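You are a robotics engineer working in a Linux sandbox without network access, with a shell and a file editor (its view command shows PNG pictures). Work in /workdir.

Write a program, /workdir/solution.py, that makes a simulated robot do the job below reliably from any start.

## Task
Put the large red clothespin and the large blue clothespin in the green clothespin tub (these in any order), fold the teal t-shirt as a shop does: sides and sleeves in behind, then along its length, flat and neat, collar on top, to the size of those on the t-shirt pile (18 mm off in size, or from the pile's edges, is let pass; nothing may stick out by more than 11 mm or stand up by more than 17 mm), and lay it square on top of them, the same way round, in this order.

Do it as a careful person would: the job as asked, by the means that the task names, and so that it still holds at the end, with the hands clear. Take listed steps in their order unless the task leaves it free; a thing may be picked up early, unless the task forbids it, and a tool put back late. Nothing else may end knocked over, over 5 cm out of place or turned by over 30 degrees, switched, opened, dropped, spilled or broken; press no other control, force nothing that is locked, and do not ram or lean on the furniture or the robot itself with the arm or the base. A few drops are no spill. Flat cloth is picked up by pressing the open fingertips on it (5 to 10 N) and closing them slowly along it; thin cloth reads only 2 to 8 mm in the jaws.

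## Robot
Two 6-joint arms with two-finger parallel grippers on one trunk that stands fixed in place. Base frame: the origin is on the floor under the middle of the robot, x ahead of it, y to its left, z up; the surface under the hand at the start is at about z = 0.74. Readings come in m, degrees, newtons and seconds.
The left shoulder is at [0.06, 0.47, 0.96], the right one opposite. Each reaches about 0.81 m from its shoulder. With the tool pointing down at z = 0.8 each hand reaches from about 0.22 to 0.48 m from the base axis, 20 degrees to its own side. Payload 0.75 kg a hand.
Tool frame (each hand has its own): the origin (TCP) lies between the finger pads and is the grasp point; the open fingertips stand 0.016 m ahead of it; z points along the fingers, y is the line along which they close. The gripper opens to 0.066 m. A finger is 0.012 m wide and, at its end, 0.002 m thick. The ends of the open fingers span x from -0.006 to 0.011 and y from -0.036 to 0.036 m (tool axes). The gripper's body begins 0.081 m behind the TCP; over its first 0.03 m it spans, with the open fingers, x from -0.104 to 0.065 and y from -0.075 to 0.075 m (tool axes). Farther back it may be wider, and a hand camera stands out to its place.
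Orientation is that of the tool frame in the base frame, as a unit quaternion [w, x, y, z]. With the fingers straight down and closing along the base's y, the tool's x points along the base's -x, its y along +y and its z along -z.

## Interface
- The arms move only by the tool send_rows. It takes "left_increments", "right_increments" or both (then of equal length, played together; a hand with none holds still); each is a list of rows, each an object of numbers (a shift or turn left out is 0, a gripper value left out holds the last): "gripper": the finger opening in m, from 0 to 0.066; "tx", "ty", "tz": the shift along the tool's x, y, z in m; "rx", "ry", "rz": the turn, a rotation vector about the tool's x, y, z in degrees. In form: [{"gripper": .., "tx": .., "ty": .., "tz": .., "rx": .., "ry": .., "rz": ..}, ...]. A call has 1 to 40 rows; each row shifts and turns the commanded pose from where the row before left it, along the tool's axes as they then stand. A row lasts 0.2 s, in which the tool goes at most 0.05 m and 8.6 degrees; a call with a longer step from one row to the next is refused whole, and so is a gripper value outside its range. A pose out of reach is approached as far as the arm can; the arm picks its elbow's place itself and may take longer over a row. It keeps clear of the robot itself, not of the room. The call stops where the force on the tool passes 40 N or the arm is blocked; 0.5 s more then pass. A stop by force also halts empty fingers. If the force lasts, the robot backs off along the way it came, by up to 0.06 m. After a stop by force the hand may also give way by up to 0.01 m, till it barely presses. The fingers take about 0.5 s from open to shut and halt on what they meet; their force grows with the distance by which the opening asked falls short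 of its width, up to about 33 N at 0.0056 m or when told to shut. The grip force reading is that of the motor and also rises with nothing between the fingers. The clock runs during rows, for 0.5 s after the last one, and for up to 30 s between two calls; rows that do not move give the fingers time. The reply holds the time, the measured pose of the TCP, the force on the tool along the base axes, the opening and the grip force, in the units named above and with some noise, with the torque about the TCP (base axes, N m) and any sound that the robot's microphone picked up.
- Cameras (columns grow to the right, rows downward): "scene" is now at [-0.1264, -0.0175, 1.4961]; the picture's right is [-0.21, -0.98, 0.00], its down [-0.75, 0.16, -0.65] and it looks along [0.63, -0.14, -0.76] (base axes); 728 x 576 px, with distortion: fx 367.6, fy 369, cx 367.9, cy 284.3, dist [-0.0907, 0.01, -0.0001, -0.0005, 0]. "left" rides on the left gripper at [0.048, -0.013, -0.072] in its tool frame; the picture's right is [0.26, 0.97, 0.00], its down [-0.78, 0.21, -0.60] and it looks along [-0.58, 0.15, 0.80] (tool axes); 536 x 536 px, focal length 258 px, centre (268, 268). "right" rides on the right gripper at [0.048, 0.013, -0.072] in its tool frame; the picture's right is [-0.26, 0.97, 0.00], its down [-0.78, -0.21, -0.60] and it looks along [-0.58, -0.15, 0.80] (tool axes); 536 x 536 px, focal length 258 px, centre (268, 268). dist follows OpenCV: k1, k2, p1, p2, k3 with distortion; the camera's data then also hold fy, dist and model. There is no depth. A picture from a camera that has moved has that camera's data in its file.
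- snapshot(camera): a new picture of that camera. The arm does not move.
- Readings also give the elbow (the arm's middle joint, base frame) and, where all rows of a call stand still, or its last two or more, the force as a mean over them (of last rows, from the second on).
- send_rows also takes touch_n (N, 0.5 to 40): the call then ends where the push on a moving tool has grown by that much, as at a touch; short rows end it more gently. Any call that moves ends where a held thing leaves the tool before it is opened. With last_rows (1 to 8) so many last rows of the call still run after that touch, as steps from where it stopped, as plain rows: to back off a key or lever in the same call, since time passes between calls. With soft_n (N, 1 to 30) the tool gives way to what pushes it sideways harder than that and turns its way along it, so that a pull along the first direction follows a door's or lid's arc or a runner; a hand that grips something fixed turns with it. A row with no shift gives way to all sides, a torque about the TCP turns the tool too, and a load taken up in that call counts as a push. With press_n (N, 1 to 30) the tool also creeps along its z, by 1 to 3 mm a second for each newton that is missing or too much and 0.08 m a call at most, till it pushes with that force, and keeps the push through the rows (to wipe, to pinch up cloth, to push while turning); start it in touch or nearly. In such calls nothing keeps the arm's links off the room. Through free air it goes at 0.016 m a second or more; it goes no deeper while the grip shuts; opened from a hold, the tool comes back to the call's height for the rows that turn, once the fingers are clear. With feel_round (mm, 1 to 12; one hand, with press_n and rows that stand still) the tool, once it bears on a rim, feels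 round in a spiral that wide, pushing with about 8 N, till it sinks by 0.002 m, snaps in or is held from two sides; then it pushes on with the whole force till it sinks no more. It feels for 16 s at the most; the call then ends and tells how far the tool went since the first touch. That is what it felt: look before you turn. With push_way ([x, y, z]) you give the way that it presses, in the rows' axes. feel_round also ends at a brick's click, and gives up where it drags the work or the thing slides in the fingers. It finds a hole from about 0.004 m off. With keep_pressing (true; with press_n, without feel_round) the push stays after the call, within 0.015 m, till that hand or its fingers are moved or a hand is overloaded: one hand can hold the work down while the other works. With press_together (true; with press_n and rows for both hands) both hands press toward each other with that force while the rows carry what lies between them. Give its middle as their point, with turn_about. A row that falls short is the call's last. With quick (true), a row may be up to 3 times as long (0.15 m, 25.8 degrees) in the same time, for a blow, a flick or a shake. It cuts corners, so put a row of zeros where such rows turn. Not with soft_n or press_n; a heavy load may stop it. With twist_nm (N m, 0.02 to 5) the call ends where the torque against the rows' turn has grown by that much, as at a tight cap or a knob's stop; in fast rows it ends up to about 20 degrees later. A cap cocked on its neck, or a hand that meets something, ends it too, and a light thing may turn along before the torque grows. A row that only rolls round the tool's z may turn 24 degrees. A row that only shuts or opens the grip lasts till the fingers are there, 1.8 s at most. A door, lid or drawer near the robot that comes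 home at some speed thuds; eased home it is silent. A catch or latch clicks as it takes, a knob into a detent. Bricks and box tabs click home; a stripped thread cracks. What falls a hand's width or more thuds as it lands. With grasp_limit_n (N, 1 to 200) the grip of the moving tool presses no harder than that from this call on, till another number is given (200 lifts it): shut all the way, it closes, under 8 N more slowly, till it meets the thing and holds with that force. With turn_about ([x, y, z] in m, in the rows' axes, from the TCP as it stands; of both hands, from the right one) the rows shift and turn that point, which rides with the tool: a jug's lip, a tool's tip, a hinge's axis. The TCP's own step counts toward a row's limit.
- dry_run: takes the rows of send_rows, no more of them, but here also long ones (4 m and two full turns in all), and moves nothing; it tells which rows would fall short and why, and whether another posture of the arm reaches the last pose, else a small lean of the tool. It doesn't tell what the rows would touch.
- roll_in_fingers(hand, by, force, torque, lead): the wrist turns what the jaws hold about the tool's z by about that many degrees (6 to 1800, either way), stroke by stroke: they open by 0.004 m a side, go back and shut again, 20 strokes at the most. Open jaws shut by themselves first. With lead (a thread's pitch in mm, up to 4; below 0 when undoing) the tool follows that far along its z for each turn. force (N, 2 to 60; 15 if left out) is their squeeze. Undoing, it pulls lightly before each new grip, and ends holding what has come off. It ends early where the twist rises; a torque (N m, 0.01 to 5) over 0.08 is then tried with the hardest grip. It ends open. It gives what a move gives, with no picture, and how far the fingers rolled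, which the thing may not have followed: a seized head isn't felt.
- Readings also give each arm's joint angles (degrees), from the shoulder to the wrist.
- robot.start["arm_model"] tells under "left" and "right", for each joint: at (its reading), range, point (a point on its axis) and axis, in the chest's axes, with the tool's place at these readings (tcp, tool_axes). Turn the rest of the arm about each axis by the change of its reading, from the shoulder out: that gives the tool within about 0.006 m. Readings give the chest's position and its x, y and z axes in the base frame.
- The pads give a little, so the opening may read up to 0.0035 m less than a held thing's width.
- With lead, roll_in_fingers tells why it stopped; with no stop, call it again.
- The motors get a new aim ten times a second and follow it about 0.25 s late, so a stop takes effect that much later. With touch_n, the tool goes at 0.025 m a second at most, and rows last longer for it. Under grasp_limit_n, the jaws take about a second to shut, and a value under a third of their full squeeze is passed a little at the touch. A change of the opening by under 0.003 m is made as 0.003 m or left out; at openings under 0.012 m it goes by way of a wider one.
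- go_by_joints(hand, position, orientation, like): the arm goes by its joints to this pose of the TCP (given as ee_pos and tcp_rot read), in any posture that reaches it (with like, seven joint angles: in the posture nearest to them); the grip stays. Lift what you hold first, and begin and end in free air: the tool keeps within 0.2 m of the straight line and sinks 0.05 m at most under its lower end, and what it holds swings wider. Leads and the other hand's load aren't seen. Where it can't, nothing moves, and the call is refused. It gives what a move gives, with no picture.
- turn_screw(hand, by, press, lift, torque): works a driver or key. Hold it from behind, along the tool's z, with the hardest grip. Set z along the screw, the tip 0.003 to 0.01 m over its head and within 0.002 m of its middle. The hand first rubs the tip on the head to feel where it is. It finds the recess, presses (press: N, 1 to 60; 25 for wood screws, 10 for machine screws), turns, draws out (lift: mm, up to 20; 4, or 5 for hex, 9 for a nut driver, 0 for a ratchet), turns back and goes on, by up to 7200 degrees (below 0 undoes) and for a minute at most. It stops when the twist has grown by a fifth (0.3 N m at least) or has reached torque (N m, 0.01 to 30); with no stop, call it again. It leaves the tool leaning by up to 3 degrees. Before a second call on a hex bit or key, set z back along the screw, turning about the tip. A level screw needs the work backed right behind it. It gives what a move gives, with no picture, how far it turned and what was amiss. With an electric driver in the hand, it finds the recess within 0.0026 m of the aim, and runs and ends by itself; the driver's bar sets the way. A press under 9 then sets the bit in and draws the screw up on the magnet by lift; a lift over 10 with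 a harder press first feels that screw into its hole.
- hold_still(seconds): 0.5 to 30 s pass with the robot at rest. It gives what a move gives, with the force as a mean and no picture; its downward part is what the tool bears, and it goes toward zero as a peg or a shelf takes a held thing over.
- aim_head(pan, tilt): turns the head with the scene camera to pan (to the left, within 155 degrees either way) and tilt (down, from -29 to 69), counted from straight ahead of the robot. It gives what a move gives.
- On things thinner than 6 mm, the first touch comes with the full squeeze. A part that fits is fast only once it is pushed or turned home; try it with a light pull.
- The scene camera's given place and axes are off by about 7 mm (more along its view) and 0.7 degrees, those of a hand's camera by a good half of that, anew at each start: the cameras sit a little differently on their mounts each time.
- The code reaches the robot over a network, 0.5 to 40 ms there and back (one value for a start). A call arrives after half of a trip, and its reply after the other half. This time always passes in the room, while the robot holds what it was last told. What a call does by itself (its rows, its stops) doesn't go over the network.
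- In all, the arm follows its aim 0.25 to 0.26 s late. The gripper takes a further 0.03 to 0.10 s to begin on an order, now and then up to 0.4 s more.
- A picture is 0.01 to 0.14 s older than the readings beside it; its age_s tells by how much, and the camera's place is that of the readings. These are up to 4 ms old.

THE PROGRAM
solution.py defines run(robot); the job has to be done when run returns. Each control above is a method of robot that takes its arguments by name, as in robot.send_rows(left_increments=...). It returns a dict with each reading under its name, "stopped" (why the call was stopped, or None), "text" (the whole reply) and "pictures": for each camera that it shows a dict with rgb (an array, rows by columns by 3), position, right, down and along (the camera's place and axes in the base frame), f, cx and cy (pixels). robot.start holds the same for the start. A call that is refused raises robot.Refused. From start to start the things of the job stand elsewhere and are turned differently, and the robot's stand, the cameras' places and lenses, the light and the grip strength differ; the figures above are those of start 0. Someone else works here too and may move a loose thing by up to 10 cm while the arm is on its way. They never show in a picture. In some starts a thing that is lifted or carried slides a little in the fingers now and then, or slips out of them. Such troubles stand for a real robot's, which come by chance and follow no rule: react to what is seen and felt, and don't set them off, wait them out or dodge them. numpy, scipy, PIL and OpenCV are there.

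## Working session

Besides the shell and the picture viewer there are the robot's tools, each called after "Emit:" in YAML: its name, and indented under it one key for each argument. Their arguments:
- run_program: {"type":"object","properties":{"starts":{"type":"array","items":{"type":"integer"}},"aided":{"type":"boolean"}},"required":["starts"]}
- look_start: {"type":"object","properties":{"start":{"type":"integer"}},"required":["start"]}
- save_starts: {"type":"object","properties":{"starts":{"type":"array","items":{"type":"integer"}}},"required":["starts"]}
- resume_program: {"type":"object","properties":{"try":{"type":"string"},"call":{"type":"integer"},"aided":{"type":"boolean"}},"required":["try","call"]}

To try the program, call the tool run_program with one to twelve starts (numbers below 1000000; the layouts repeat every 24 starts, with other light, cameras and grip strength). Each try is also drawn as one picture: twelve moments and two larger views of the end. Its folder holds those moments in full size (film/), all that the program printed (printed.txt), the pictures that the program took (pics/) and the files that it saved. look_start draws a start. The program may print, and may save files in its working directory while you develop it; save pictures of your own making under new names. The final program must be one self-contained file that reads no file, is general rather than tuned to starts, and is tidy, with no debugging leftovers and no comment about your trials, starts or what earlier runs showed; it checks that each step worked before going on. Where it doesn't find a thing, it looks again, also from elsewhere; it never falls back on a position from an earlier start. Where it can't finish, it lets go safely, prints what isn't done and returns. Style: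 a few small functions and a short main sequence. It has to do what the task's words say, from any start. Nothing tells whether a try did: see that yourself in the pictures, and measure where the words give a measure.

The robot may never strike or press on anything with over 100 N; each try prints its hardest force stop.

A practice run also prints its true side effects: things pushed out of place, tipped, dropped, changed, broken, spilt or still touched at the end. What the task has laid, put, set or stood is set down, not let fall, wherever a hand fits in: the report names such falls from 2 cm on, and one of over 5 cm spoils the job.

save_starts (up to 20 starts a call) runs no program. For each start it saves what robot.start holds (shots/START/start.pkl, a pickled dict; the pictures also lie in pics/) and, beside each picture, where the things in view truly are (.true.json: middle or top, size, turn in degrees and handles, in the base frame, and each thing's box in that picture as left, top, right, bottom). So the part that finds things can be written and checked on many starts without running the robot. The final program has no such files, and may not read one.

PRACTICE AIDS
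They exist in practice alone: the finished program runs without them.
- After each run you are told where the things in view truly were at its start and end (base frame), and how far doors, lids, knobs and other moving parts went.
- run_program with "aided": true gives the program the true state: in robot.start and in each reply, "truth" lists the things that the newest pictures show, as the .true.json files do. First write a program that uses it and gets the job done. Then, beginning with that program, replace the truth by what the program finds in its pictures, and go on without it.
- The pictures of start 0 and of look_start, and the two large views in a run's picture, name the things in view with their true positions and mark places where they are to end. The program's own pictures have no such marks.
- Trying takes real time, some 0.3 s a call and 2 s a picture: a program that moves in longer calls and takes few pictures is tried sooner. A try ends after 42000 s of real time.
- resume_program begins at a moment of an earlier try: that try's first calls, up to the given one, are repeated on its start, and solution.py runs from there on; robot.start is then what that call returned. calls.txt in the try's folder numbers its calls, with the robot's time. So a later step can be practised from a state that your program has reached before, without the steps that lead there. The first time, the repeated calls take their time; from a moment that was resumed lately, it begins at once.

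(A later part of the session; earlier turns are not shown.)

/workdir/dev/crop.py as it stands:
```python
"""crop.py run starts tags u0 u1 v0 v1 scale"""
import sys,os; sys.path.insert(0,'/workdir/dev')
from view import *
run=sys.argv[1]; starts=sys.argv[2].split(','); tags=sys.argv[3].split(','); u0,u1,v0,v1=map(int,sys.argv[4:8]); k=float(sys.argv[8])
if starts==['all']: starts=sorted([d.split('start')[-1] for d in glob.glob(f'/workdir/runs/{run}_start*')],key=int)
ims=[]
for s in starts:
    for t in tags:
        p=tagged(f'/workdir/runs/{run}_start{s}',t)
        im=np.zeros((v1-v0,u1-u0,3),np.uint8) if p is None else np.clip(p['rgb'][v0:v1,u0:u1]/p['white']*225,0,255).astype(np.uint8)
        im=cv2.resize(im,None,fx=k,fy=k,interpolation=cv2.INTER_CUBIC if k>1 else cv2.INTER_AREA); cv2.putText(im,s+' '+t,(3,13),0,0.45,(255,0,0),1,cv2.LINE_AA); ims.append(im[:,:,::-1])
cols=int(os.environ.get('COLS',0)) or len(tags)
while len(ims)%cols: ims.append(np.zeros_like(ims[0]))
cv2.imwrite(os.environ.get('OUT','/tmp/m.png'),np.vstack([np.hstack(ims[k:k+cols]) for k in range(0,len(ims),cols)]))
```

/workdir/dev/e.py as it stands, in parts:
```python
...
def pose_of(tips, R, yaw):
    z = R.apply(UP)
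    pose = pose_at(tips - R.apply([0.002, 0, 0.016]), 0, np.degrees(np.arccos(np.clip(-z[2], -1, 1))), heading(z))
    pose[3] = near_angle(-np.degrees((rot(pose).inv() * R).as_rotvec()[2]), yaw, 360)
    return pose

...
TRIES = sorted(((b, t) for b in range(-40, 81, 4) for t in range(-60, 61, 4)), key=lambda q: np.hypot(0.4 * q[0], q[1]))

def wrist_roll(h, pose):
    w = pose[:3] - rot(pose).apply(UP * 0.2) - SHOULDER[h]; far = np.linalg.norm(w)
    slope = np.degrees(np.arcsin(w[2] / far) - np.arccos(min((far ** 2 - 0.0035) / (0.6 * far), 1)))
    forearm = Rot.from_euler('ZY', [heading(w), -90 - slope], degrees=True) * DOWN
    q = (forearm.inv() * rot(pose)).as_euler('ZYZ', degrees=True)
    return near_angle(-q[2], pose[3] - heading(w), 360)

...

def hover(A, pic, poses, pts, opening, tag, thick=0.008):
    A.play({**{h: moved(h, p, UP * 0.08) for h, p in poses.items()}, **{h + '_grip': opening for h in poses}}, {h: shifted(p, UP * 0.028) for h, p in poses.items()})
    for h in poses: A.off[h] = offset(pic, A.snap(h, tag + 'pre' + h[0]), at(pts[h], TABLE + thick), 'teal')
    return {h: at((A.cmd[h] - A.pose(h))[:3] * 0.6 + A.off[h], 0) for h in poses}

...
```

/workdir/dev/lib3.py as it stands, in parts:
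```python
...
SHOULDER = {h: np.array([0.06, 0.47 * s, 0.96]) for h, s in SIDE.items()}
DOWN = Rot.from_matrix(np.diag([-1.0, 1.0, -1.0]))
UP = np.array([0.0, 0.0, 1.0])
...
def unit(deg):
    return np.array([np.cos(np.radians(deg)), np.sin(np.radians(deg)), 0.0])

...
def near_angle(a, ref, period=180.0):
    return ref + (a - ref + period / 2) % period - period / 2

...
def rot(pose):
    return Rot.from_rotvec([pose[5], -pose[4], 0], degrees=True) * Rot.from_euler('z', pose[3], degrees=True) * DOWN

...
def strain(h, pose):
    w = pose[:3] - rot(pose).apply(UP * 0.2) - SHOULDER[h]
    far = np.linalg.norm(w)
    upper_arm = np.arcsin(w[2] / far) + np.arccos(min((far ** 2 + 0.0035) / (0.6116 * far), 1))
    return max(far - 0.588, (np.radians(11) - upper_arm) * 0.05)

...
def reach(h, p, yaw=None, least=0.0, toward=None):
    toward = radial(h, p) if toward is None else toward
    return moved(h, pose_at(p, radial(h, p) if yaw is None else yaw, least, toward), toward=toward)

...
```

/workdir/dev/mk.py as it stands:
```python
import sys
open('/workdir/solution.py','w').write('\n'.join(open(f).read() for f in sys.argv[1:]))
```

```bash
cd /workdir; python3 - <<'E'
s=open('dev/e.py').read()
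a=s.index('def wrist_roll'); b=s.index('def hover')
s=s[:a]+'''def wrist(h, p, R):
    w = p - R.apply(UP * 0.216) - SHOULDER[h]; far = np.linalg.norm(w, axis=1)
    rise = np.arcsin(w[:, 2] / far); way = np.arctan2(w[:, 1], w[:, 0])
    slope = rise - np.arccos(np.minimum((far ** 2 - 0.0035) / (0.6 * far), 1))
    forearm = Rot.from_euler('ZY', np.c_[way, -np.pi / 2 - slope]) * DOWN
    return (far, np.degrees(way), *(forearm.inv() * R).as_euler('ZYZ', degrees=True).T)

def holding(h, grip, p, turn, bend, way, give=80):
    b, t = np.array(TRIES).T
    R = Rot.from_rotvec(np.outer(bend + b, unit(way - 90)), degrees=True) * Rot.from_euler('z', turn, degrees=True) * rot(grip) * Rot.from_euler('y', t[:, None], degrees=True)
    far, arm, q4, q5, q6 = wrist(h, p, R)
    for i in np.flatnonzero((far < 0.588) & (R.apply(UP)[:, 2] < -0.1) & (abs(b) <= give) & (abs(q4) < 110) & (q5 > 14)):
        pose = pose_of(p, R[i], grip[3] + turn); roll = near_angle(-q6[i], pose[3] - arm[i], 360)
        if strain(h, pose) <= 0: return pose - np.r_[0, 0, 0, roll - np.clip(roll, -168, 168), 0, 0]
    return reach(h, p, grip[3] + turn)

'''+s[b:]
open('dev/e.py','w').write(s)
E
python3 dev/mk.py dev/lib3.py dev/e.py; cd /tmp/w; rm -f log.txt; python3 /tmp/t.py 0 1 2 3 7 2>&1 | awk '{k=$1" "$2; if (k!=p || n>8) {print; n=0} else n++; p=k}' | head -70; rm log.txt; python3 /tmp/t.py 1 2 >/dev/null; grep -A70 "^strip" log.txt | grep -v -E "tighten|snap" | cut -c1-60 | awk 'NR>24 && NR<36 || NR>46'
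```

```text
WRIST left [ 0.444 -0.086  0.916] [-85.  11.  11.] t 135.4
WRIST right [ 0.504 -0.157  1.077] [  70.   95. -171.] t 135.4
WRIST left [ 0.298 -0.092  0.812] [ 112.   15. -171.] t 142.3
0 159.2
WRIST left [ 0.444 -0.086  0.916] [-85.  11.  11.] t 143.2
1 167.2
2 194.0
3 186.2
WRIST right [0.321 0.012 0.773] [  68.   40. -171.] t 135.0
7 199.8
#76 t=142.5 r=1 r [ 0.465 -0.077  1.075] [201 -43  64] err=[
#77 t=143.2 r=1 l [0.437 0.123 1.077] [ 19  31 -62] err=[0 0
#77 t=143.2 r=1 r [ 0.465 -0.083  1.075] [200 -43  64] err=[
#80 t=150.1 r=1 l [ 0.299 -0.101  0.807] [ -6  31 -42] err=[
#80 t=150.1 r=1 r [ 0.329 -0.301  0.805] [145 -42  46] err=[
#82 t=151.6 r=1 l [ 0.296 -0.074  0.813] [ -6  31 -42] err=[
#82 t=151.6 r=1 r [ 0.331 -0.328  0.811] [145 -42  46] err=[
#83 t=156.5 r=1 l [0.33 0.5  1.  ] [0 0 0] err=[0 0 0] F=[-0
#83 t=156.5 r=1 r [ 0.33 -0.5   1.  ] [0 0 0] err=[0 0 0] F=
packet [0.25 0.13 0.  ] 0.0 [0.212 0.214 0.212] 0.228
#85 t=158.4 r=1 r [ 0.298 -0.232  0.93 ] [5 0 0] err=[0 0 0]
#5 t=10.5 r=0 l [0.539 0.208 0.843] [-64   0   0] err=[0 0 0
#6 t=13.2 r=0 l [0.448 0.064 0.757] [-96   0   0] err=[0 0 0
#7 t=16.5 r=0 l [0.567 0.222 0.843] [-64   0   0] err=[0 0 0
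#8 t=18.2 r=0 l [0.596 0.236 0.777] [-64   0   0] err=[0 0 0
#9 t=21.5 r=0 l [0.703 0.451 0.857] [-64  19  -1] err=[0 0 0
#10 t=24.2 r=0 l [0.33 0.5  1.  ] [0 0 0] err=[0 0 0] F=[-0.
--
strip [0.394 0.352 0.   ] -90.324 0.101 0.48
#53 t=108.1 r=1 l [0.482 0.114 0.779] [-90   0   0] err=[0 0
#53 t=108.1 r=1 r [0.304 0.115 0.781] [90  0 16] err=[0 0 0]
#56 t=110.0 r=1 l [0.482 0.114 0.746] [-90   0   0] err=[0 0
#56 t=110.0 r=1 r [0.304 0.115 0.748] [90  0 16] err=[0 0 0]
pinched E [0.004, 0.004]
#59 t=112.1 r=1 l [0.484 0.114 0.796] [-90   0   0] err=[0 0
#59 t=112.1 r=1 r [0.302 0.115 0.796] [90  0 16] err=[0 0 0]
#60 t=113.6 r=1 l [0.484 0.114 0.866] [-90   0   0] err=[0 0
#60 t=113.6 r=1 r [0.301 0.115 0.866] [90  4 16] err=[0 0 0]
#62 t=116.9 r=1 l [0.446 0.116 0.794] [-180  -20    0] err=[
#62 t=116.9 r=1 r [0.335 0.114 0.801] [-5 42 10] err=[0 0 0]
#63 t=119.0 r=1 l [0.446 0.116 0.753] [-180  -20    0] err=[
#63 t=119.0 r=1 r [0.335 0.114 0.753] [-5 42 10] err=[0 0 0]
pinched M [0.004, 0.004]
#66 t=121.5 r=1 l [0.445 0.121 1.025] [-183  -16  -15] err=[
#66 t=121.5 r=1 r [0.335 0.113 1.022] [-8 43 16] err=[0 0 0]
#68 t=123.2 r=1 l [0.484 0.109 1.036] [-137   -3  -20] err=[
#68 t=123.2 r=1 r [0.411 0.027 1.033] [40 23 37] err=[0 0 0]
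#69 t=126.1 r=1 l [0.559 0.183 1.025] [-94  21 -20] err=[0 0
#69 t=126.1 r=1 r [0.555 0.072 1.019] [109  37  46] err=[0 0
#72 t=130.8 r=1 l [0.294 0.183 0.768] [-91   5 -20] err=[0 0
#72 t=130.8 r=1 r [0.296 0.072 0.765] [89 -3 42] err=[0 0 0]
#74 t=132.3 r=1 l [0.274 0.183 0.803] [-91   5 -20] err=[0 0
#74 t=132.3 r=1 r [0.276 0.072 0.8  ] [89 -3 42] err=[0 0 0]
#75 t=136.0 r=1 l [0.33 0.5  1.  ] [0 0 0] err=[0 0 0] F=[-0
#75 t=136.0 r=1 r [ 0.33 -0.5   1.  ] [0 0 0] err=[0 0 0] F=
#77 t=137.9 r=1 r [ 0.6  -0.6   1.12] [ 0 23 -6] err=[0 0 0]
pile [ 0.419 -0.442  0.   ] 4.97 0.247 0.218
push 0.0 0.329 -0.087 -0.002
#79 t=146.4 r=1 r [ 0.404 -0.267  0.76 ] [90  0 15] err=[   
#80 t=148.1 r=1 r [ 0.403 -0.26   0.88 ] [90  0 15] err=[0 0
#81 t=151.0 r=1 r [ 0.6  -0.6   1.12] [ 0 23 -6] err=[0 0 0]
pile [ 0.398 -0.157  0.   ] 4.289 0.249 0.128
push 0.008 0.043 -0.075 -0.034
#83 t=157.9 r=1 r [ 0.371 -0.26   0.88 ] [90  0 15] err=[0 0
#84 t=160.8 r=1 r [ 0.6  -0.6   1.12] [ 0 23 -6] err=[0 0 0]
pile [ 0.398 -0.157  0.   ] 4.289 0.249 0.128
packet [0.273 0.137 0.   ] -0.395 [0.226 0.226 0.224] 0.243
#86 t=165.1 r=1 l [0.288 0.201 0.786] [-90   0 -42] err=[0 0
#86 t=165.1 r=1 r [0.288 0.076 0.786] [90  0 28] err=[0 0 0]
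#89 t=167.0 r=1 l [0.288 0.201 0.751] [-90   0 -42] err=[0 0
#89 t=167.0 r=1 r [0.288 0.076 0.751] [90  0 28] err=[0 0 0]
pinched T [0.004, 0.004]
#92 t=170.1 r=1 l [0.463 0.2   1.063] [-98  16 -43] err=[0 0
#92 t=170.1 r=1 r [0.459 0.074 1.063] [100  32  34] err=[0 0
#94 t=173.0 r=1 l [ 0.546 -0.08   1.059] [-108   41  -48] er
#94 t=173.0 r=1 r [ 0.56  -0.205  1.065] [100  18  30] err=[
#97 t=177.7 r=2 l [ 0.285 -0.101  0.806] [-88   7 -42] err=[
```

Emit:
run_program:
  starts: [0,1,3,4,5,6,7,10,15,16,17,23]
  aided: true

```text
start 0: the program ran to its end; ended at 173 s after 90 calls; force stops 0; side effects: tee pile was pushed out of place; picture: runs/017_start0/film.png
truly, at the start (base frame, m): large red clothespin middle [0.292, 0.067, 0.748], turned 167.0 degrees; peg tub top [0.553, 0.215, 0.744], turned -64.0 degrees; large blue clothespin middle [0.448, 0.064, 0.748], turned -96.0 degrees; teal t-shirt middle [0.483, -0.173, 0.768], its own corners (two of the hem, then the upper outer ends) [[0.485, -0.216, 0.743], [0.425, -0.2, 0.741], [0.506, -0.033, 0.741], [0.524, -0.251, 0.745]], the middle of its top edge [0.539, -0.223, 0.742], 22% lying open
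truly, at the end (base frame, m): large red clothespin middle [0.646, 0.412, 0.752], turned 118.0 degrees; peg tub top [0.661, 0.416, 0.744], turned -66.0 degrees; large blue clothespin middle [0.663, 0.414, 0.752], turned -59.0 degrees; teal t-shirt middle [0.422, -0.234, 0.796], its own corners (two of the hem, then the upper outer ends) [[0.532, -0.129, 0.794], [0.532, -0.311, 0.787], [0.505, -0.305, 0.806], [0.483, -0.167, 0.786]], the middle of its top edge [0.527, -0.228, 0.79], 30% lying open; folded orange t-shirt middle [0.417, -0.229, 0.771], turned -87.0 degrees; folded yellow t-shirt middle [0.43, -0.23, 0.75], turned -88.0 degrees; red shop towel middle [0.623, 0.676, 0.758], its own corners [[0.579, 0.685, 0.741], [0.543, 0.618, 0.755], [0.661, 0.527, 0.742], [0.641, 0.803, 0.741]], 33% lying open; green clothespin tub middle [0.661, 0.416, 0.76], turned -66.0 degrees

start 1: the program ran to its end; ended at 180 s after 92 calls; force stops 0; side effects: tee pile was pushed out of place; large blue clothespin was let fall 3 cm into its place; picture: runs/017_start1/film.png
truly, at the start (base frame, m): large red clothespin middle [0.439, 0.055, 0.748], turned -58.0 degrees; peg tub top [0.531, 0.215, 0.744], turned -55.0 degrees; large blue clothespin middle [0.288, 0.086, 0.748], turned -112.0 degrees; teal t-shirt middle [0.479, -0.22, 0.768], its own corners (two of the hem, then the upper outer ends) [[0.495, -0.26, 0.743], [0.433, -0.265, 0.741], [0.455, -0.08, 0.741], [0.543, -0.28, 0.745]], the middle of its top edge [0.549, -0.249, 0.742], 22% lying open; green clothespin tub middle [0.531, 0.215, 0.76], turned -55.0 degrees
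truly, at the end (base frame, m): large red clothespin middle [0.647, 0.417, 0.752], turned -61.0 degrees; peg tub top [0.658, 0.423, 0.744], turned -58.0 degrees; large blue clothespin middle [0.674, 0.431, 0.752], turned -58.0 degrees; teal t-shirt middle [0.399, -0.256, 0.796], its own corners (two of the hem, then the upper outer ends) [[0.533, -0.18, 0.79], [0.512, -0.29, 0.786], [0.46, -0.304, 0.8], [0.424, -0.209, 0.786]], the middle of its top edge [0.506, -0.25, 0.796], 27% lying open; folded orange t-shirt middle [0.399, -0.225, 0.771], turned -90.0 degrees; folded yellow t-shirt middle [0.408, -0.226, 0.75], turned -89.0 degrees; green clothespin tub middle [0.658, 0.423, 0.76], turned -58.0 degrees; red shop towel middle [0.623, 0.677, 0.758], its own corners [[0.579, 0.685, 0.741], [0.543, 0.618, 0.755], [0.661, 0.528, 0.742], [0.64, 0.804, 0.741]], 33% lying open

start 3: the program ran to its end; ended at 222 s after 110 calls; force stops 0; side effects: tee pile was pushed out of place; picture: runs/017_start3/film.png
truly, at the start (base frame, m): large red clothespin middle [0.242, 0.277, 0.748], turned 79.0 degrees; peg tub top [0.46, 0.087, 0.744], turned -106.0 degrees; large blue clothespin middle [0.314, 0.074, 0.748], turned -57.0 degrees; teal t-shirt middle [0.303, -0.173, 0.768], its own corners (two of the hem, then the upper outer ends) [[0.307, -0.215, 0.743], [0.246, -0.203, 0.741], [0.317, -0.031, 0.741], [0.348, -0.248, 0.745]], the middle of its top edge [0.362, -0.219, 0.742], 22% lying open; green clothespin tub middle [0.46, 0.087, 0.76], turned -106.0 degrees
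truly, at the end (base frame, m): large red clothespin middle [0.637, 0.426, 0.752], turned 74.0 degrees; peg tub top [0.659, 0.421, 0.744], turned -104.0 degrees; large blue clothespin middle [0.664, 0.411, 0.752], turned -100.0 degrees; teal t-shirt middle [0.365, -0.175, 0.787], its own corners (two of the hem, then the upper outer ends) [[0.469, -0.075, 0.794], [0.477, -0.218, 0.791], [0.414, -0.188, 0.793], [0.457, -0.052, 0.788]], the middle of its top edge [0.481, -0.238, 0.793], 34% lying open; red shop towel middle [0.523, 0.676, 0.758], its own corners [[0.479, 0.685, 0.741], [0.443, 0.618, 0.755], [0.561, 0.527, 0.742], [0.541, 0.803, 0.741]], 33% lying open; green clothespin tub middle [0.659, 0.421, 0.76], turned -104.0 degrees; folded orange t-shirt middle [0.38, -0.152, 0.771], turned -80.0 degrees; folded yellow t-shirt middle [0.391, -0.15, 0.75], turned -82.0 degrees

start 4: the program ran to its end; ended at 213 s after 104 calls; force stops 0; side effects: tee pile was pushed out of place; picture: runs/017_start4/film.png
truly, at the start (base frame, m): large red clothespin middle [0.302, 0.197, 0.748], turned -70.0 degrees; peg tub top [0.554, 0.218, 0.744], turned -124.0 degrees; large blue clothespin middle [0.381, 0.116, 0.748], turned -107.0 degrees; teal t-shirt middle [0.47, -0.106, 0.768], its own corners (two of the hem, then the upper outer ends) [[0.484, -0.146, 0.743], [0.422, -0.149, 0.741], [0.45, 0.035, 0.741], [0.532, -0.168, 0.745]], the middle of its top edge [0.538, -0.137, 0.742], 22% lying open; green clothespin tub middle [0.554, 0.218, 0.76], turned -124.0 degrees
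truly, at the end (base frame, m): large red clothespin middle [0.666, 0.408, 0.752], turned 55.0 degrees; peg tub top [0.661, 0.428, 0.744], turned -125.0 degrees; large blue clothespin middle [0.641, 0.431, 0.752], turned 52.0 degrees; teal t-shirt middle [0.392, -0.195, 0.787], its own corners (two of the hem, then the upper outer ends) [[0.516, -0.112, 0.774], [0.483, -0.285, 0.755], [0.483, -0.272, 0.772], [0.452, -0.175, 0.787]], the middle of its top edge [0.502, -0.195, 0.768], 31% lying open; folded orange t-shirt middle [0.368, -0.162, 0.771], turned -93.0 degrees; folded yellow t-shirt middle [0.385, -0.166, 0.75], turned -90.0 degrees; green clothespin tub middle [0.661, 0.428, 0.76], turned -125.0 degrees; red shop towel middle [0.623, 0.726, 0.758], its own corners [[0.579, 0.735, 0.741], [0.543, 0.668, 0.755], [0.661, 0.577, 0.742], [0.641, 0.853, 0.741]], 33% lying open

start 5: the program ran to its end; ended at 178 s after 89 calls; force stops 0; side effects: tee pile was pushed out of place; picture: runs/017_start5/film.png
truly, at the start (base frame, m): large red clothespin middle [0.282, 0.29, 0.748], turned 41.0 degrees; peg tub top [0.544, 0.256, 0.744], turned -117.0 degrees; large blue clothespin middle [0.383, 0.234, 0.748], turned 91.0 degrees; teal t-shirt middle [0.474, -0.177, 0.768], its own corners (two of the hem, then the upper outer ends) [[0.494, -0.216, 0.743], [0.433, -0.227, 0.741], [0.435, -0.04, 0.741], [0.544, -0.231, 0.745]], the middle of its top edge [0.546, -0.199, 0.742], 22% lying open; green clothespin tub middle [0.544, 0.256, 0.76], turned -117.0 degrees
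truly, at the end (base frame, m): large red clothespin middle [0.675, 0.425, 0.752], turned 69.0 degrees; peg tub top [0.661, 0.434, 0.744], turned -111.0 degrees; large blue clothespin middle [0.648, 0.443, 0.752], turned -107.0 degrees; teal t-shirt middle [0.417, -0.223, 0.79], its own corners (two of the hem, then the upper outer ends) [[0.544, -0.128, 0.789], [0.51, -0.324, 0.774], [0.483, -0.253, 0.795], [0.455, -0.179, 0.79]], the middle of its top edge [0.527, -0.214, 0.789], 32% lying open; folded orange t-shirt middle [0.414, -0.223, 0.771], turned -87.0 degrees; folded yellow t-shirt middle [0.427, -0.222, 0.75], turned -87.0 degrees; green clothespin tub middle [0.661, 0.434, 0.76], turned -111.0 degrees; red shop towel middle [0.623, 0.726, 0.758], its own corners [[0.579, 0.735, 0.741], [0.543, 0.668, 0.755], [0.661, 0.577, 0.742], [0.641, 0.853, 0.741]], 33% lying open

start 6: the program ran to its end; ended at 182 s after 94 calls; force stops 0; side effects: tee pile was pushed out of place; picture: runs/017_start6/film.png
truly, at the start (base frame, m): large red clothespin middle [0.328, 0.131, 0.748], turned -88.0 degrees; peg tub top [0.586, 0.096, 0.744], turned -123.0 degrees; large blue clothespin middle [0.397, 0.208, 0.748], turned 88.0 degrees; teal t-shirt middle [0.536, -0.2, 0.768], its own corners (two of the hem, then the upper outer ends) [[0.551, -0.24, 0.743], [0.489, -0.244, 0.741], [0.513, -0.059, 0.741], [0.599, -0.261, 0.745]], the middle of its top edge [0.605, -0.229, 0.742], 22% lying open; green clothespin tub middle [0.586, 0.096, 0.76], turned -123.0 degrees
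truly, at the end (base frame, m): large red clothespin middle [0.626, 0.435, 0.752], turned -113.0 degrees; peg tub top [0.634, 0.431, 0.744], turned -121.0 degrees; large blue clothespin middle [0.661, 0.41, 0.752], turned 59.0 degrees; teal t-shirt middle [0.418, -0.242, 0.791], its own corners (two of the hem, then the upper outer ends) [[0.559, -0.164, 0.782], [0.529, -0.332, 0.778], [0.469, -0.277, 0.789], [0.485, -0.163, 0.791]], the middle of its top edge [0.529, -0.246, 0.789], 31% lying open; folded orange t-shirt middle [0.413, -0.228, 0.771], turned -91.0 degrees; folded yellow t-shirt middle [0.422, -0.236, 0.75], turned -93.0 degrees; green clothespin tub middle [0.634, 0.431, 0.76], turned -121.0 degrees

start 7: the program ran to its end; ended at 215 s after 110 calls; force stops 0; side effects: tee pile was pushed out of place; picture: runs/017_start7/film.png
truly, at the start (base frame, m): large red clothespin middle [0.332, 0.145, 0.748], turned -72.0 degrees; peg tub top [0.534, 0.153, 0.744], turned -73.0 degrees; large blue clothespin middle [0.422, 0.123, 0.748], turned -74.0 degrees; teal t-shirt middle [0.521, -0.183, 0.768], its own corners (two of the hem, then the upper outer ends) [[0.517, -0.226, 0.743], [0.46, -0.202, 0.741], [0.564, -0.047, 0.741], [0.551, -0.266, 0.745]], the middle of its top edge [0.57, -0.241, 0.742], 22% lying open; green clothespin tub middle [0.534, 0.153, 0.76], turned -73.0 degrees
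truly, at the end (base frame, m): large red clothespin middle [0.65, 0.413, 0.752], turned -71.0 degrees; peg tub top [0.662, 0.419, 0.744], turned -72.0 degrees; large blue clothespin middle [0.675, 0.427, 0.752], turned -71.0 degrees; teal t-shirt middle [0.434, -0.182, 0.782], its own corners (two of the hem, then the upper outer ends) [[0.569, -0.077, 0.783], [0.527, -0.257, 0.771], [0.498, -0.196, 0.79], [0.53, -0.073, 0.787]], the middle of its top edge [0.551, -0.228, 0.782], 34% lying open; green clothespin tub middle [0.662, 0.419, 0.76], turned -72.0 degrees; folded orange t-shirt middle [0.45, -0.135, 0.771], turned -96.0 degrees

start 10: the program ran to its end; ended at 219 s after 113 calls; force stops 0; side effects: tee pile was pushed out of place; large blue clothespin was let fall 3 cm into its place; picture: runs/017_start10/film.png
truly, at the start (base frame, m): large red clothespin middle [0.302, 0.21, 0.748], turned 15.0 degrees; peg tub top [0.465, 0.265, 0.744], turned -108.0 degrees; large blue clothespin middle [0.263, 0.338, 0.748], turned -114.0 degrees; teal t-shirt middle [0.438, 0.036, 0.768], its own corners (two of the hem, then the upper outer ends) [[0.453, -0.004, 0.743], [0.392, -0.008, 0.741], [0.415, 0.177, 0.741], [0.502, -0.025, 0.745]], the middle of its top edge [0.507, 0.007, 0.742], 22% lying open; green clothespin tub middle [0.465, 0.265, 0.76], turned -108.0 degrees
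truly, at the end (base frame, m): large red clothespin middle [0.652, 0.428, 0.752], turned -121.0 degrees; peg tub top [0.662, 0.423, 0.744], turned -110.0 degrees; large blue clothespin middle [0.676, 0.413, 0.752], turned -111.0 degrees; teal t-shirt middle [0.379, -0.246, 0.781], its own corners (two of the hem, then the upper outer ends) [[0.513, -0.191, 0.742], [0.45, -0.328, 0.75], [0.411, -0.268, 0.781], [0.529, -0.168, 0.741]], the middle of its top edge [0.429, -0.326, 0.761], 27% lying open; folded orange t-shirt middle [0.348, -0.151, 0.771], turned -80.0 degrees; green clothespin tub middle [0.662, 0.423, 0.76], turned -110.0 degrees; folded yellow t-shirt middle [0.361, -0.148, 0.75], turned -81.0 degrees

start 15: the program ran to its end; ended at 188 s after 94 calls; force stops 0; side effects: tee pile was pushed out of place; picture: runs/017_start15/film.png
truly, at the start (base frame, m): large red clothespin middle [0.319, 0.225, 0.748], turned 55.0 degrees; peg tub top [0.564, 0.336, 0.744], turned -108.0 degrees; large blue clothespin middle [0.446, 0.231, 0.748], turned -133.0 degrees; teal t-shirt middle [0.472, 0.031, 0.768], its own corners (two of the hem, then the upper outer ends) [[0.46, -0.011, 0.743], [0.408, 0.024, 0.741], [0.54, 0.156, 0.741], [0.485, -0.057, 0.745]], the middle of its top edge [0.509, -0.035, 0.742], 22% lying open; green clothespin tub middle [0.564, 0.336, 0.76], turned -108.0 degrees
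truly, at the end (base frame, m): large red clothespin middle [0.672, 0.414, 0.752], turned -113.0 degrees; peg tub top [0.661, 0.43, 0.744], turned -109.0 degrees; large blue clothespin middle [0.643, 0.432, 0.752], turned -119.0 degrees; teal t-shirt middle [0.363, -0.24, 0.793], its own corners (two of the hem, then the upper outer ends) [[0.46, -0.104, 0.798], [0.494, -0.271, 0.782], [0.435, -0.29, 0.791], [0.421, -0.183, 0.787]], the middle of its top edge [0.457, -0.205, 0.789], 29% lying open; folded orange t-shirt middle [0.357, -0.214, 0.771], turned -85.0 degrees; folded yellow t-shirt middle [0.367, -0.215, 0.75], turned -87.0 degrees; green clothespin tub middle [0.661, 0.43, 0.76], turned -109.0 degrees

start 16: the program ran to its end; ended at 214 s after 109 calls; force stops 0; side effects: tee pile was pushed out of place; picture: runs/017_start16/film.png
truly, at the start (base frame, m): large red clothespin middle [0.306, 0.103, 0.748], turned -55.0 degrees; peg tub top [0.532, 0.129, 0.744], turned -114.0 degrees; large blue clothespin middle [0.276, 0.222, 0.748], turned -95.0 degrees; teal t-shirt middle [0.512, -0.122, 0.768], its own corners (two of the hem, then the upper outer ends) [[0.531, -0.161, 0.743], [0.47, -0.171, 0.741], [0.474, 0.015, 0.741], [0.582, -0.176, 0.745]], the middle of its top edge [0.584, -0.144, 0.742], 22% lying open; green clothespin tub middle [0.532, 0.129, 0.76], turned -114.0 degrees
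truly, at the end (base frame, m): large red clothespin middle [0.643, 0.426, 0.752], turned -110.0 degrees; peg tub top [0.659, 0.422, 0.744], turned -111.0 degrees; large blue clothespin middle [0.673, 0.41, 0.752], turned -100.0 degrees; teal t-shirt middle [0.385, -0.165, 0.786], its own corners (two of the hem, then the upper outer ends) [[0.494, -0.062, 0.793], [0.503, -0.231, 0.771], [0.454, -0.16, 0.787], [0.46, -0.112, 0.788]], the middle of its top edge [0.507, -0.199, 0.783], 30% lying open; green clothespin tub middle [0.659, 0.422, 0.76], turned -111.0 degrees; folded orange t-shirt middle [0.394, -0.124, 0.771], turned -87.0 degrees; red shop towel middle [0.623, 0.726, 0.758], its own corners [[0.579, 0.735, 0.741], [0.543, 0.668, 0.755], [0.661, 0.577, 0.742], [0.641, 0.853, 0.741]], 33% lying open; folded yellow t-shirt middle [0.404, -0.13, 0.75], turned -89.0 degrees

start 17: the program ran to its end; ended at 213 s after 100 calls; force stops 0; side effects: tee pile was pushed out of place; large blue clothespin was let fall 2 cm into its place; picture: runs/017_start17/film.png
truly, at the start (base frame, m): large red clothespin middle [0.462, 0.135, 0.748], turned -122.0 degrees; peg tub top [0.576, 0.312, 0.744], turned -96.0 degrees; large blue clothespin middle [0.405, 0.284, 0.748], turned -122.0 degrees; teal t-shirt middle [0.501, -0.026, 0.768], its own corners (two of the hem, then the upper outer ends) [[0.498, -0.07, 0.743], [0.44, -0.048, 0.741], [0.538, 0.111, 0.741], [0.533, -0.109, 0.745]], the middle of its top edge [0.551, -0.082, 0.742], 22% lying open; green clothespin tub middle [0.576, 0.312, 0.76], turned -96.0 degrees
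truly, at the end (base frame, m): large red clothespin middle [0.644, 0.42, 0.752], turned -101.0 degrees; peg tub top [0.662, 0.425, 0.744], turned -98.0 degrees; large blue clothespin middle [0.665, 0.427, 0.752], turned 77.0 degrees; teal t-shirt middle [0.422, -0.186, 0.787], its own corners (two of the hem, then the upper outer ends) [[0.523, -0.096, 0.796], [0.502, -0.275, 0.745], [0.536, -0.243, 0.78], [0.49, -0.11, 0.791]], the middle of its top edge [0.523, -0.203, 0.789], 34% lying open; folded orange t-shirt middle [0.408, -0.168, 0.771], turned -90.0 degrees; folded yellow t-shirt middle [0.417, -0.169, 0.75], turned -90.0 degrees; green clothespin tub middle [0.662, 0.425, 0.76], turned -98.0 degrees

start 23: the program ran to its end; ended at 220 s after 114 calls; force stops 0; side effects: tee pile was pushed out of place; picture: runs/017_start23/film.png
truly, at the start (base frame, m): large red clothespin middle [0.294, 0.342, 0.748], turned 132.0 degrees; peg tub top [0.463, 0.253, 0.744], turned -93.0 degrees; large blue clothespin middle [0.272, 0.241, 0.748], turned -86.0 degrees; teal t-shirt middle [0.488, -0.028, 0.768], its own corners (two of the hem, then the upper outer ends) [[0.483, -0.071, 0.743], [0.426, -0.045, 0.741], [0.535, 0.107, 0.741], [0.515, -0.112, 0.745]], the middle of its top edge [0.535, -0.087, 0.742], 22% lying open; green clothespin tub middle [0.463, 0.253, 0.76], turned -93.0 degrees
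truly, at the end (base frame, m): large red clothespin middle [0.648, 0.43, 0.752], turned 86.0 degrees; peg tub top [0.663, 0.426, 0.744], turned -94.0 degrees; large blue clothespin middle [0.671, 0.419, 0.752], turned -91.0 degrees; teal t-shirt middle [0.422, -0.2, 0.785], its own corners (two of the hem, then the upper outer ends) [[0.563, -0.104, 0.759], [0.505, -0.265, 0.771], [0.48, -0.237, 0.786], [0.532, -0.135, 0.787]], the middle of its top edge [0.529, -0.247, 0.776], 32% lying open; green clothespin tub middle [0.663, 0.426, 0.76], turned -94.0 degrees; folded orange t-shirt middle [0.425, -0.153, 0.771], turned -86.0 degrees; folded yellow t-shirt middle [0.437, -0.152, 0.75], turned -86.0 degrees
```

```bash
cd /workdir; for s in 0 5 1 6 15 3 7 16 4 17 10 23; do echo "== $s $(grep -E '^variant' runs/017_start$s/log.txt) $(grep -E 'Z result' runs/017_start$s/log.txt | tail -1)"; grep -E "pinched [MTE]|^packet" runs/017_start$s/log.txt | cut -c1-150 | tr '\n' '|'; echo; grep -E "^tighten" runs/017_start$s/log.txt | awk '{printf "%s/%s ",$2,$3}'; grep -E "snap scene (pack|end|end2) " runs/017_start$s/log.txt | grep -o "top=[0-9.]*" | tr '\n' ' '; echo; done; COLS=6 python3 dev/view.py 017 0,5,1,6,15,10,3,7,16,4,17,23 end 0.2 0.65 -0.45 0.0 0.0015 0.795; cp /tmp/m.png /tmp/m2.png;  COLS=7 python3 dev/view.py 017 3,7,16,4,17,10,23 pack 0.2 0.62 -0.07 0.33 0.0015 0.752
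```

```text
== 0 variant D1 Z result -0.172 0.209 -89.101 0.488
pinched M [0.0042, 0.0038]|packet [ 0.301 -0.228  0.   ] 0.838 [0.208 0.25  0.252] 0.26|
0.116/0.108 0.128/0.121 0.14/0.134 0.152/0.144 0.164/0.155 0.176/0.16 0.188/0.165 top=0.847 top=0.847 
== 5 variant D1 Z result -0.172 0.215 -89.351 0.487
pinched M [0.0064, 0.0037]|packet [ 0.299 -0.222  0.   ] -1.673 [0.226 0.248 0.256] 0.234|
0.114/0.109 0.126/0.12 0.138/0.131 0.15/0.139 0.162/0.143 0.174/0.149 top=0.813 top=0.813 
== 1 variant D2 Z result -0.172 0.208 -89.949 0.492
pinched M [0.0072, 0.005]|packet [ 0.29  -0.256  0.   ] 6.458 [0.193 0.208 0.224] 0.248|
0.114/0.108 0.126/0.118 0.138/0.128 0.15/0.134 0.162/0.138 top=0.826 top=0.825 
== 6 variant D2 Z result -0.172 0.207 -87.392 0.482
pinched M [0.0046, 0.0057]|packet [ 0.305 -0.242  0.   ] 8.521 [0.193 0.229 0.251] 0.252|
0.124/0.117 0.136/0.128 0.148/0.139 0.16/0.149 0.172/0.154 0.184/0.161 top=0.825 top=0.821 
== 15 variant D2 Z result -0.172 0.2 -89.385 0.483
pinched M [0.0042, 0.0061]|packet [ 0.259 -0.273  0.   ] 20.327 [0.184 0.226 0.248] 0.252|
0.11/0.104 0.122/0.114 0.134/0.125 0.146/0.137 0.158/0.145 0.17/0.151 0.182/0.158 top=0.825 top=0.82 
== 3 variant T2 Z result -0.172 0.202 -88.761 0.485
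pinched E [0.0036, 0.0064]|pinched M [0.0053, 0.0085]|packet [0.252 0.134 0.   ] 0.42 [0.22  0.248 0.274] 0.254|pinched T [0.0069, 0.0071]|packet [ 0.242 -0.179  0.   ] 6.722 [0.23  0.246 0.267] 0.252|
top=0.784 top=0.816 top=0.813 
== 7 variant T2 Z result -0.172 0.211 -90.248 0.487
pinched E [0.0081, 0.007]|pinched M [0.0054, 0.0051]|packet [0.251 0.125 0.   ] 5.811 [0.222 0.254 0.269] 0.258|pinched T [0.0073, 0.0089]|packet [ 0.29  -0.188  0.   ] 4.897 [0.175 0.237 0.269] 0.279|
top=0.792 top=0.819 top=0.819 
== 16 variant T2 Z result -0.172 0.193 -88.857 0.484
pinched E [0.0038, 0.0078]|pinched M [0.0067, 0.0075]|packet [0.262 0.13  0.   ] 4.051 [0.205 0.229 0.233] 0.249|pinched T [0.0081, 0.007]|packet [ 0.261 -0.155  0.   ] 3.67 [0.196 0.213 0.228] 0.248|
top=0.789 top=0.817 top=0.817 
== 4 variant T4 Z result -0.172 0.213 -90.565 0.488
pinched M [0.0059, 0.0054]|packet [0.278 0.132 0.   ] -5.335 [0.201 0.227 0.251] 0.248|pinched T [0.0086, 0.0083]|packet [ 0.268 -0.179  0.   ] -2.771 [0.194 0.222 0.255] 0.225|
top=0.78 top=0.818 top=0.818 
== 17 variant T4 Z result -0.172 0.197 -88.061 0.478
pinched M [0.0065, 0.0043]|packet [0.282 0.132 0.   ] -5.162 [0.189 0.253 0.261] 0.242|pinched T [0.0074, 0.0037]|packet [ 0.299 -0.175  0.   ] 1.294 [0.196 0.246 0.29 ] 0.24|
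top=0.782 top=0.815 top=0.815 
== 10 variant T1 Z result -0.172 0.206 -91.017 0.491
pinched M [0.0041, 0.0065]|packet [0.273 0.089 0.   ] 11.564 [0.211 0.216 0.247] 0.253|pinched T [0.0, 0.0054]|packet [ 0.235 -0.264  0.   ] 8.948 [0.123 0.2   0.152] 0.268|
0.113/0.111 0.125/0.122 0.137/0.133 0.149/0.141 0.161/0.147 0.173/0.153 0.185/0.159 top=0.789 top=0.823 top=0.822 
== 23 variant T1 Z result -0.172 0.202 -89.888 0.476
pinched M [0.0041, 0.0052]|packet [0.266 0.087 0.   ] 11.681 [0.205 0.231 0.251] 0.237|pinched T [0.007, 0.0064]|packet [ 0.285 -0.19   0.   ] 4.541 [0.173 0.229 0.231] 0.264|
0.109/0.107 0.121/0.117 0.133/0.129 0.145/0.141 0.157/0.148 0.169/0.153 0.181/0.158 top=0.783 top=0.819 top=0.819 
```

View /tmp/m2.png

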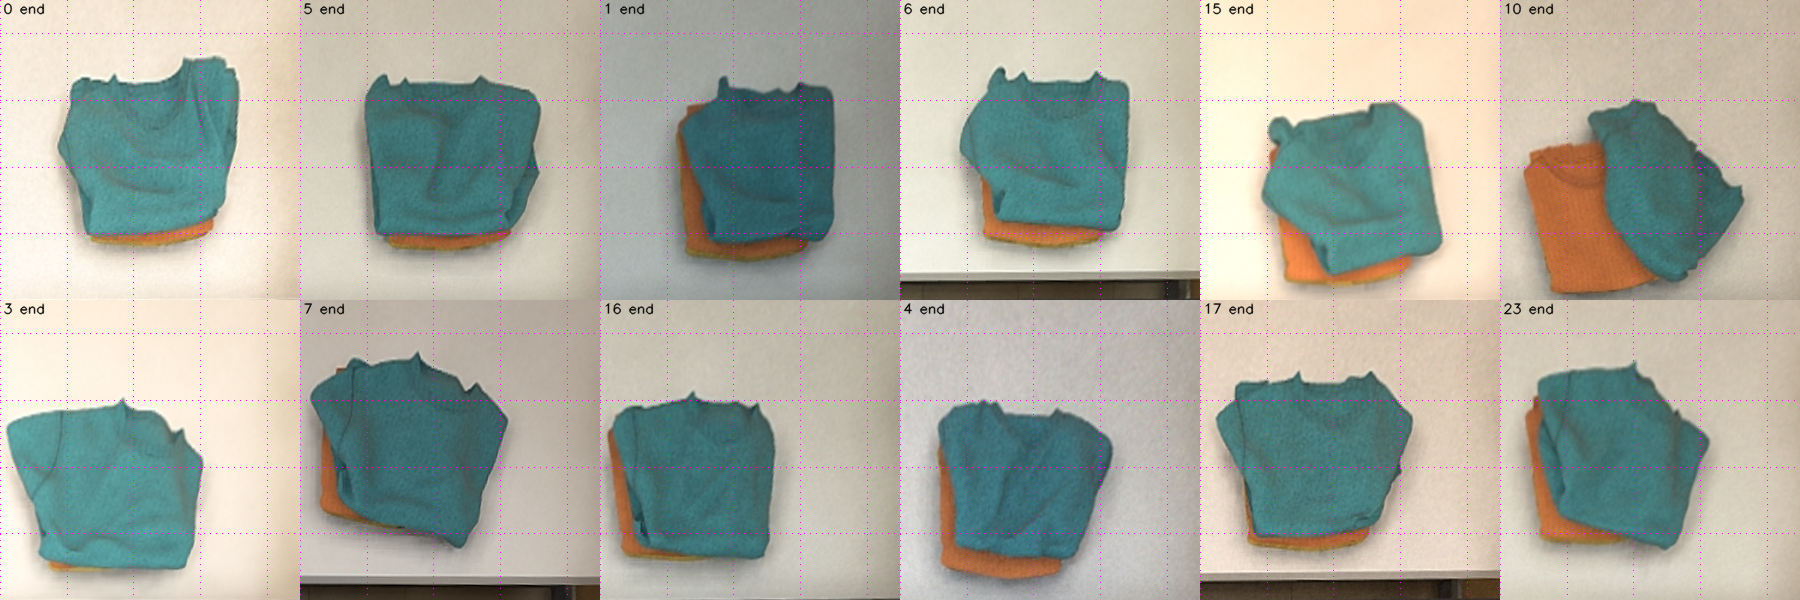

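View /tmp/m.png

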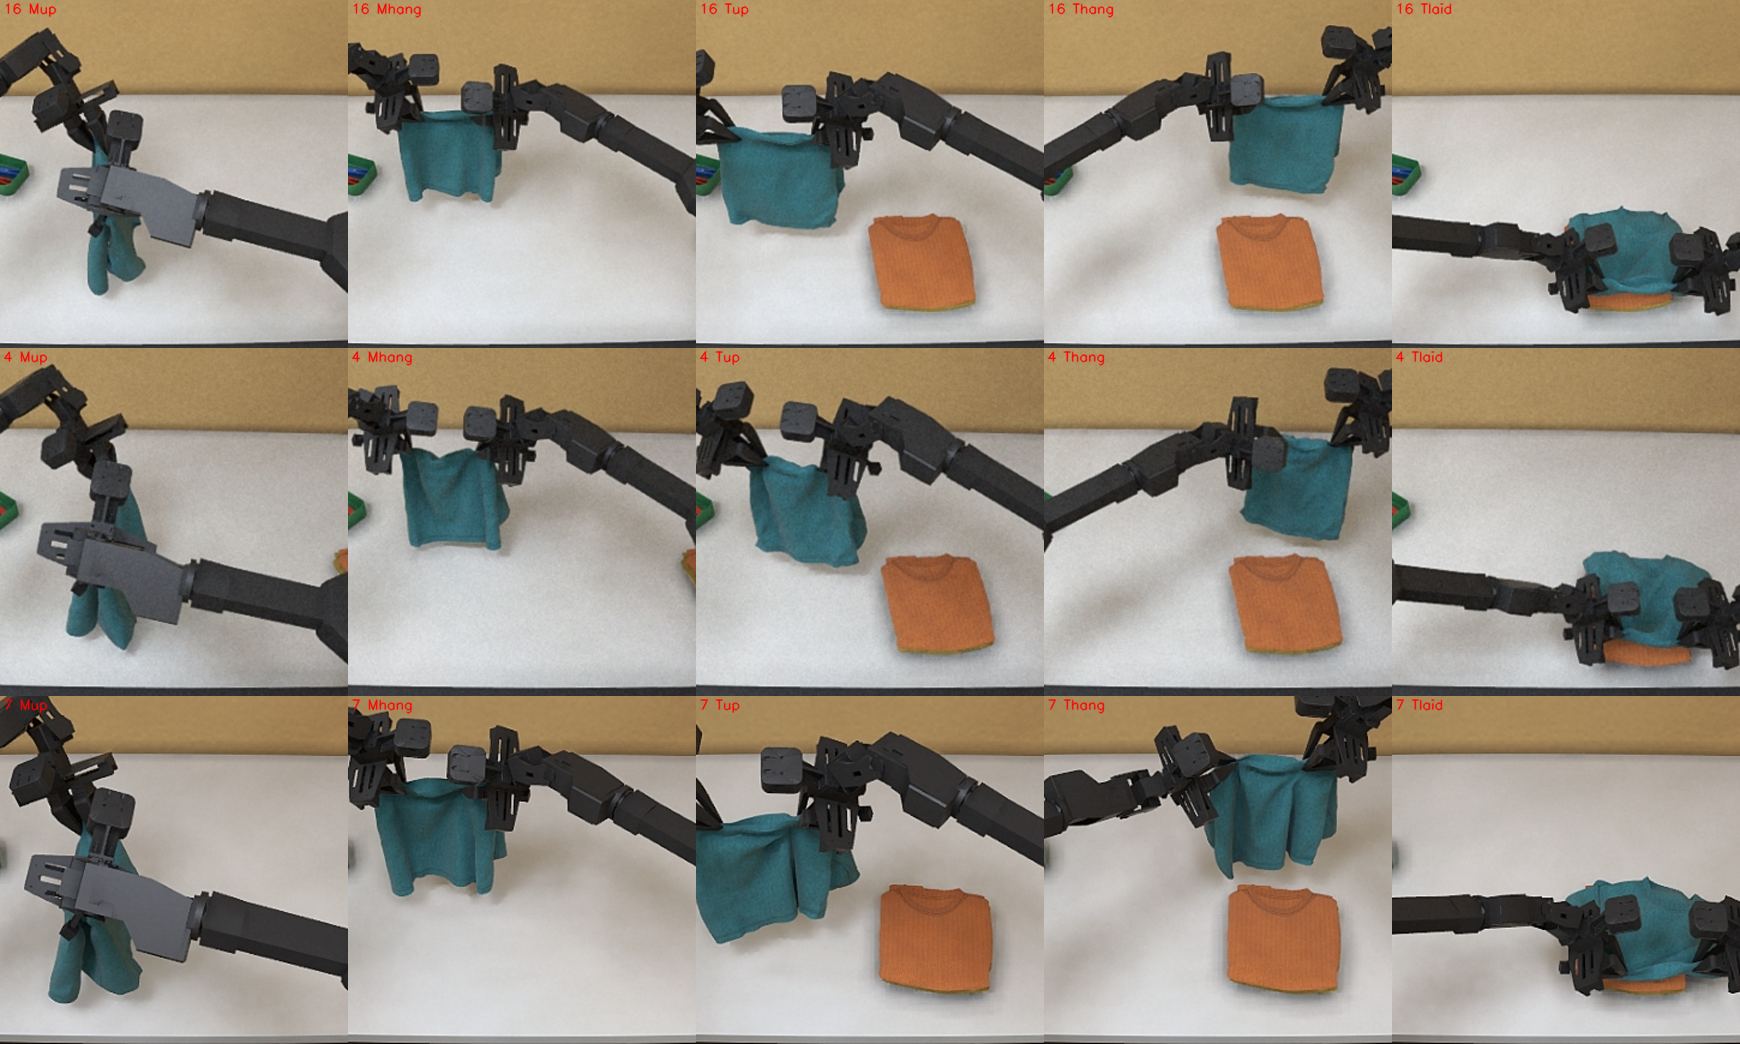

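```bash
cd /workdir; grep -A22 "^pile" runs/017_start16/log.txt | grep -v '!!' | tail -32 | cut -c1-175 | head -30; COLS=5 python3 dev/crop.py 017 16,4,7 Mup,Mhang,Tup,Thang,Tlaid 230 520 130 420 1.2; OUT=/tmp/m2.png COLS=5 python3 dev/crop.py 017 16,4 Eridge,Ml,Mr,Mhangr,Thangr 0 536 0 536 0.65
```

```text
#79 t=165.1 r=1723 r [ 0.389 -0.275  0.766] [90  0 16] err=[   0  -16 -115] F=[-5.6, -6.0, 9.4] w=0.0661
#80 t=166.8 r=1725 r [ 0.385 -0.255  0.873] [90 -1 15] err=[-5  3 -8] F=[-0.9, 0.5, -3.9] w=0.0658
#81 t=169.7 r=1727 r [ 0.597 -0.599  1.111] [ 0 22 -4] err=[-3  1 -9] F=[-12.6, 3.1, -7.3] w=0.0658
#82 snap scene p1 own=[[0.459, 0.241, 0.742], [0.484, 0.083, 0.745], [0.427, 0.165, 0.745], [0.452, 0.151, 0.747]] neck=[0.508, 0.118, 0.742] open=0.31 top=0.789 
pile [ 0.386 -0.164  0.   ] 0.0 0.224 0.124
push 0.019 0.053 0.0 -0.039
#83 t=176.6 r=1733 r [ 0.36  -0.256  0.874] [90 -1 15] err=[-6  2 -6] F=[-0.3, -0.9, -4.3] w=0.0658
#84 t=179.6 r=1735 r [ 0.598 -0.599  1.113] [ 0 22 -4] err=[-1  1 -7] F=[-13.3, 2.5, -7.6] w=0.0658
#85 snap scene p1 own=[[0.459, 0.241, 0.742], [0.484, 0.083, 0.745], [0.427, 0.165, 0.745], [0.452, 0.151, 0.747]] neck=[0.508, 0.118, 0.742] open=0.31 top=0.789 
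pile [ 0.39 -0.16  0.  ] 0.0 0.224 0.116
packet [0.262 0.13  0.   ] 4.051 [0.205 0.229 0.233] 0.249
#86 t=184.1 r=1742 l [0.279 0.195 0.792] [-84   0 -43] err=[-1 -1  4] F=[-2.5, 3.3, 4.7] w=0.0505
#86 t=184.1 r=1742 r [0.284 0.068 0.789] [94 -2 28] err=[-1 -2  2] F=[-3.4, -8.1, 2.9] w=0.0493
#87 snap left Tprel
offset -16 2 0.956
#88 snap right Tprer
offset -6 -3 0.956
#89 t=186.1 r=1779 l [0.273 0.19  0.762] [-84   1 -44] err=[ 8 -9 10] F=[0.7, 0.9, 11.3] w=0.0081
#89 t=186.1 r=1779 r [0.283 0.075 0.763] [94 -1 29] err=[ 4  5 12] F=[-3.0, -6.6, 8.2] w=0.007
#90 snap left Tl
#91 snap right Tr
pinched T [0.0081, 0.007]
#92 t=189.5 r=1836 l [0.438 0.211 1.052] [-92  14 -41] err=[ -1   0 -12] F=[0.6, 0.3, -5.4] w=0.0067
#92 t=189.5 r=1836 r [0.449 0.083 1.043] [105  28  34] err=[ -1   3 -20] F=[0.1, 1.3, -4.3] w=0.0064
#93 snap scene Tup own=[[0.465, 0.242, 0.843], [0.45, 0.098, 0.808], [0.446, 0.165, 0.882], [0.45, 0.196, 0.88]] neck=[0.464, 0.137, 0.836] open=0.1 top=1.074 
#94 t=192.7 r=1886 l [ 0.537 -0.095  1.055] [-114   40  -52] err=[-3 -2 -4] F=[-11.3, 11.9, -2.3] w=0.0061
#94 t=192.7 r=1886 r [ 0.547 -0.219  1.054] [95 18 29] err=[ -4   4 -11] F=[-1.0, 0.9, -5.0] w=0.0064
#95 snap scene Thang own=[[0.573, -0.081, 0.84], [0.537, -0.216, 0.819], [0.557, -0.142, 0.889], [0.573, -0.097, 0.884]] neck=[0.572, -0.17, 0.843] open=0.1 top=1.07 
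#96 snap right Thangr
#97 t=197.7 r=1963 l [ 0.291 -0.093  0.808] [-91   5 -42] err=[12  0  2] F=[5.8, -5.1, 1.5] w=0.0061
```

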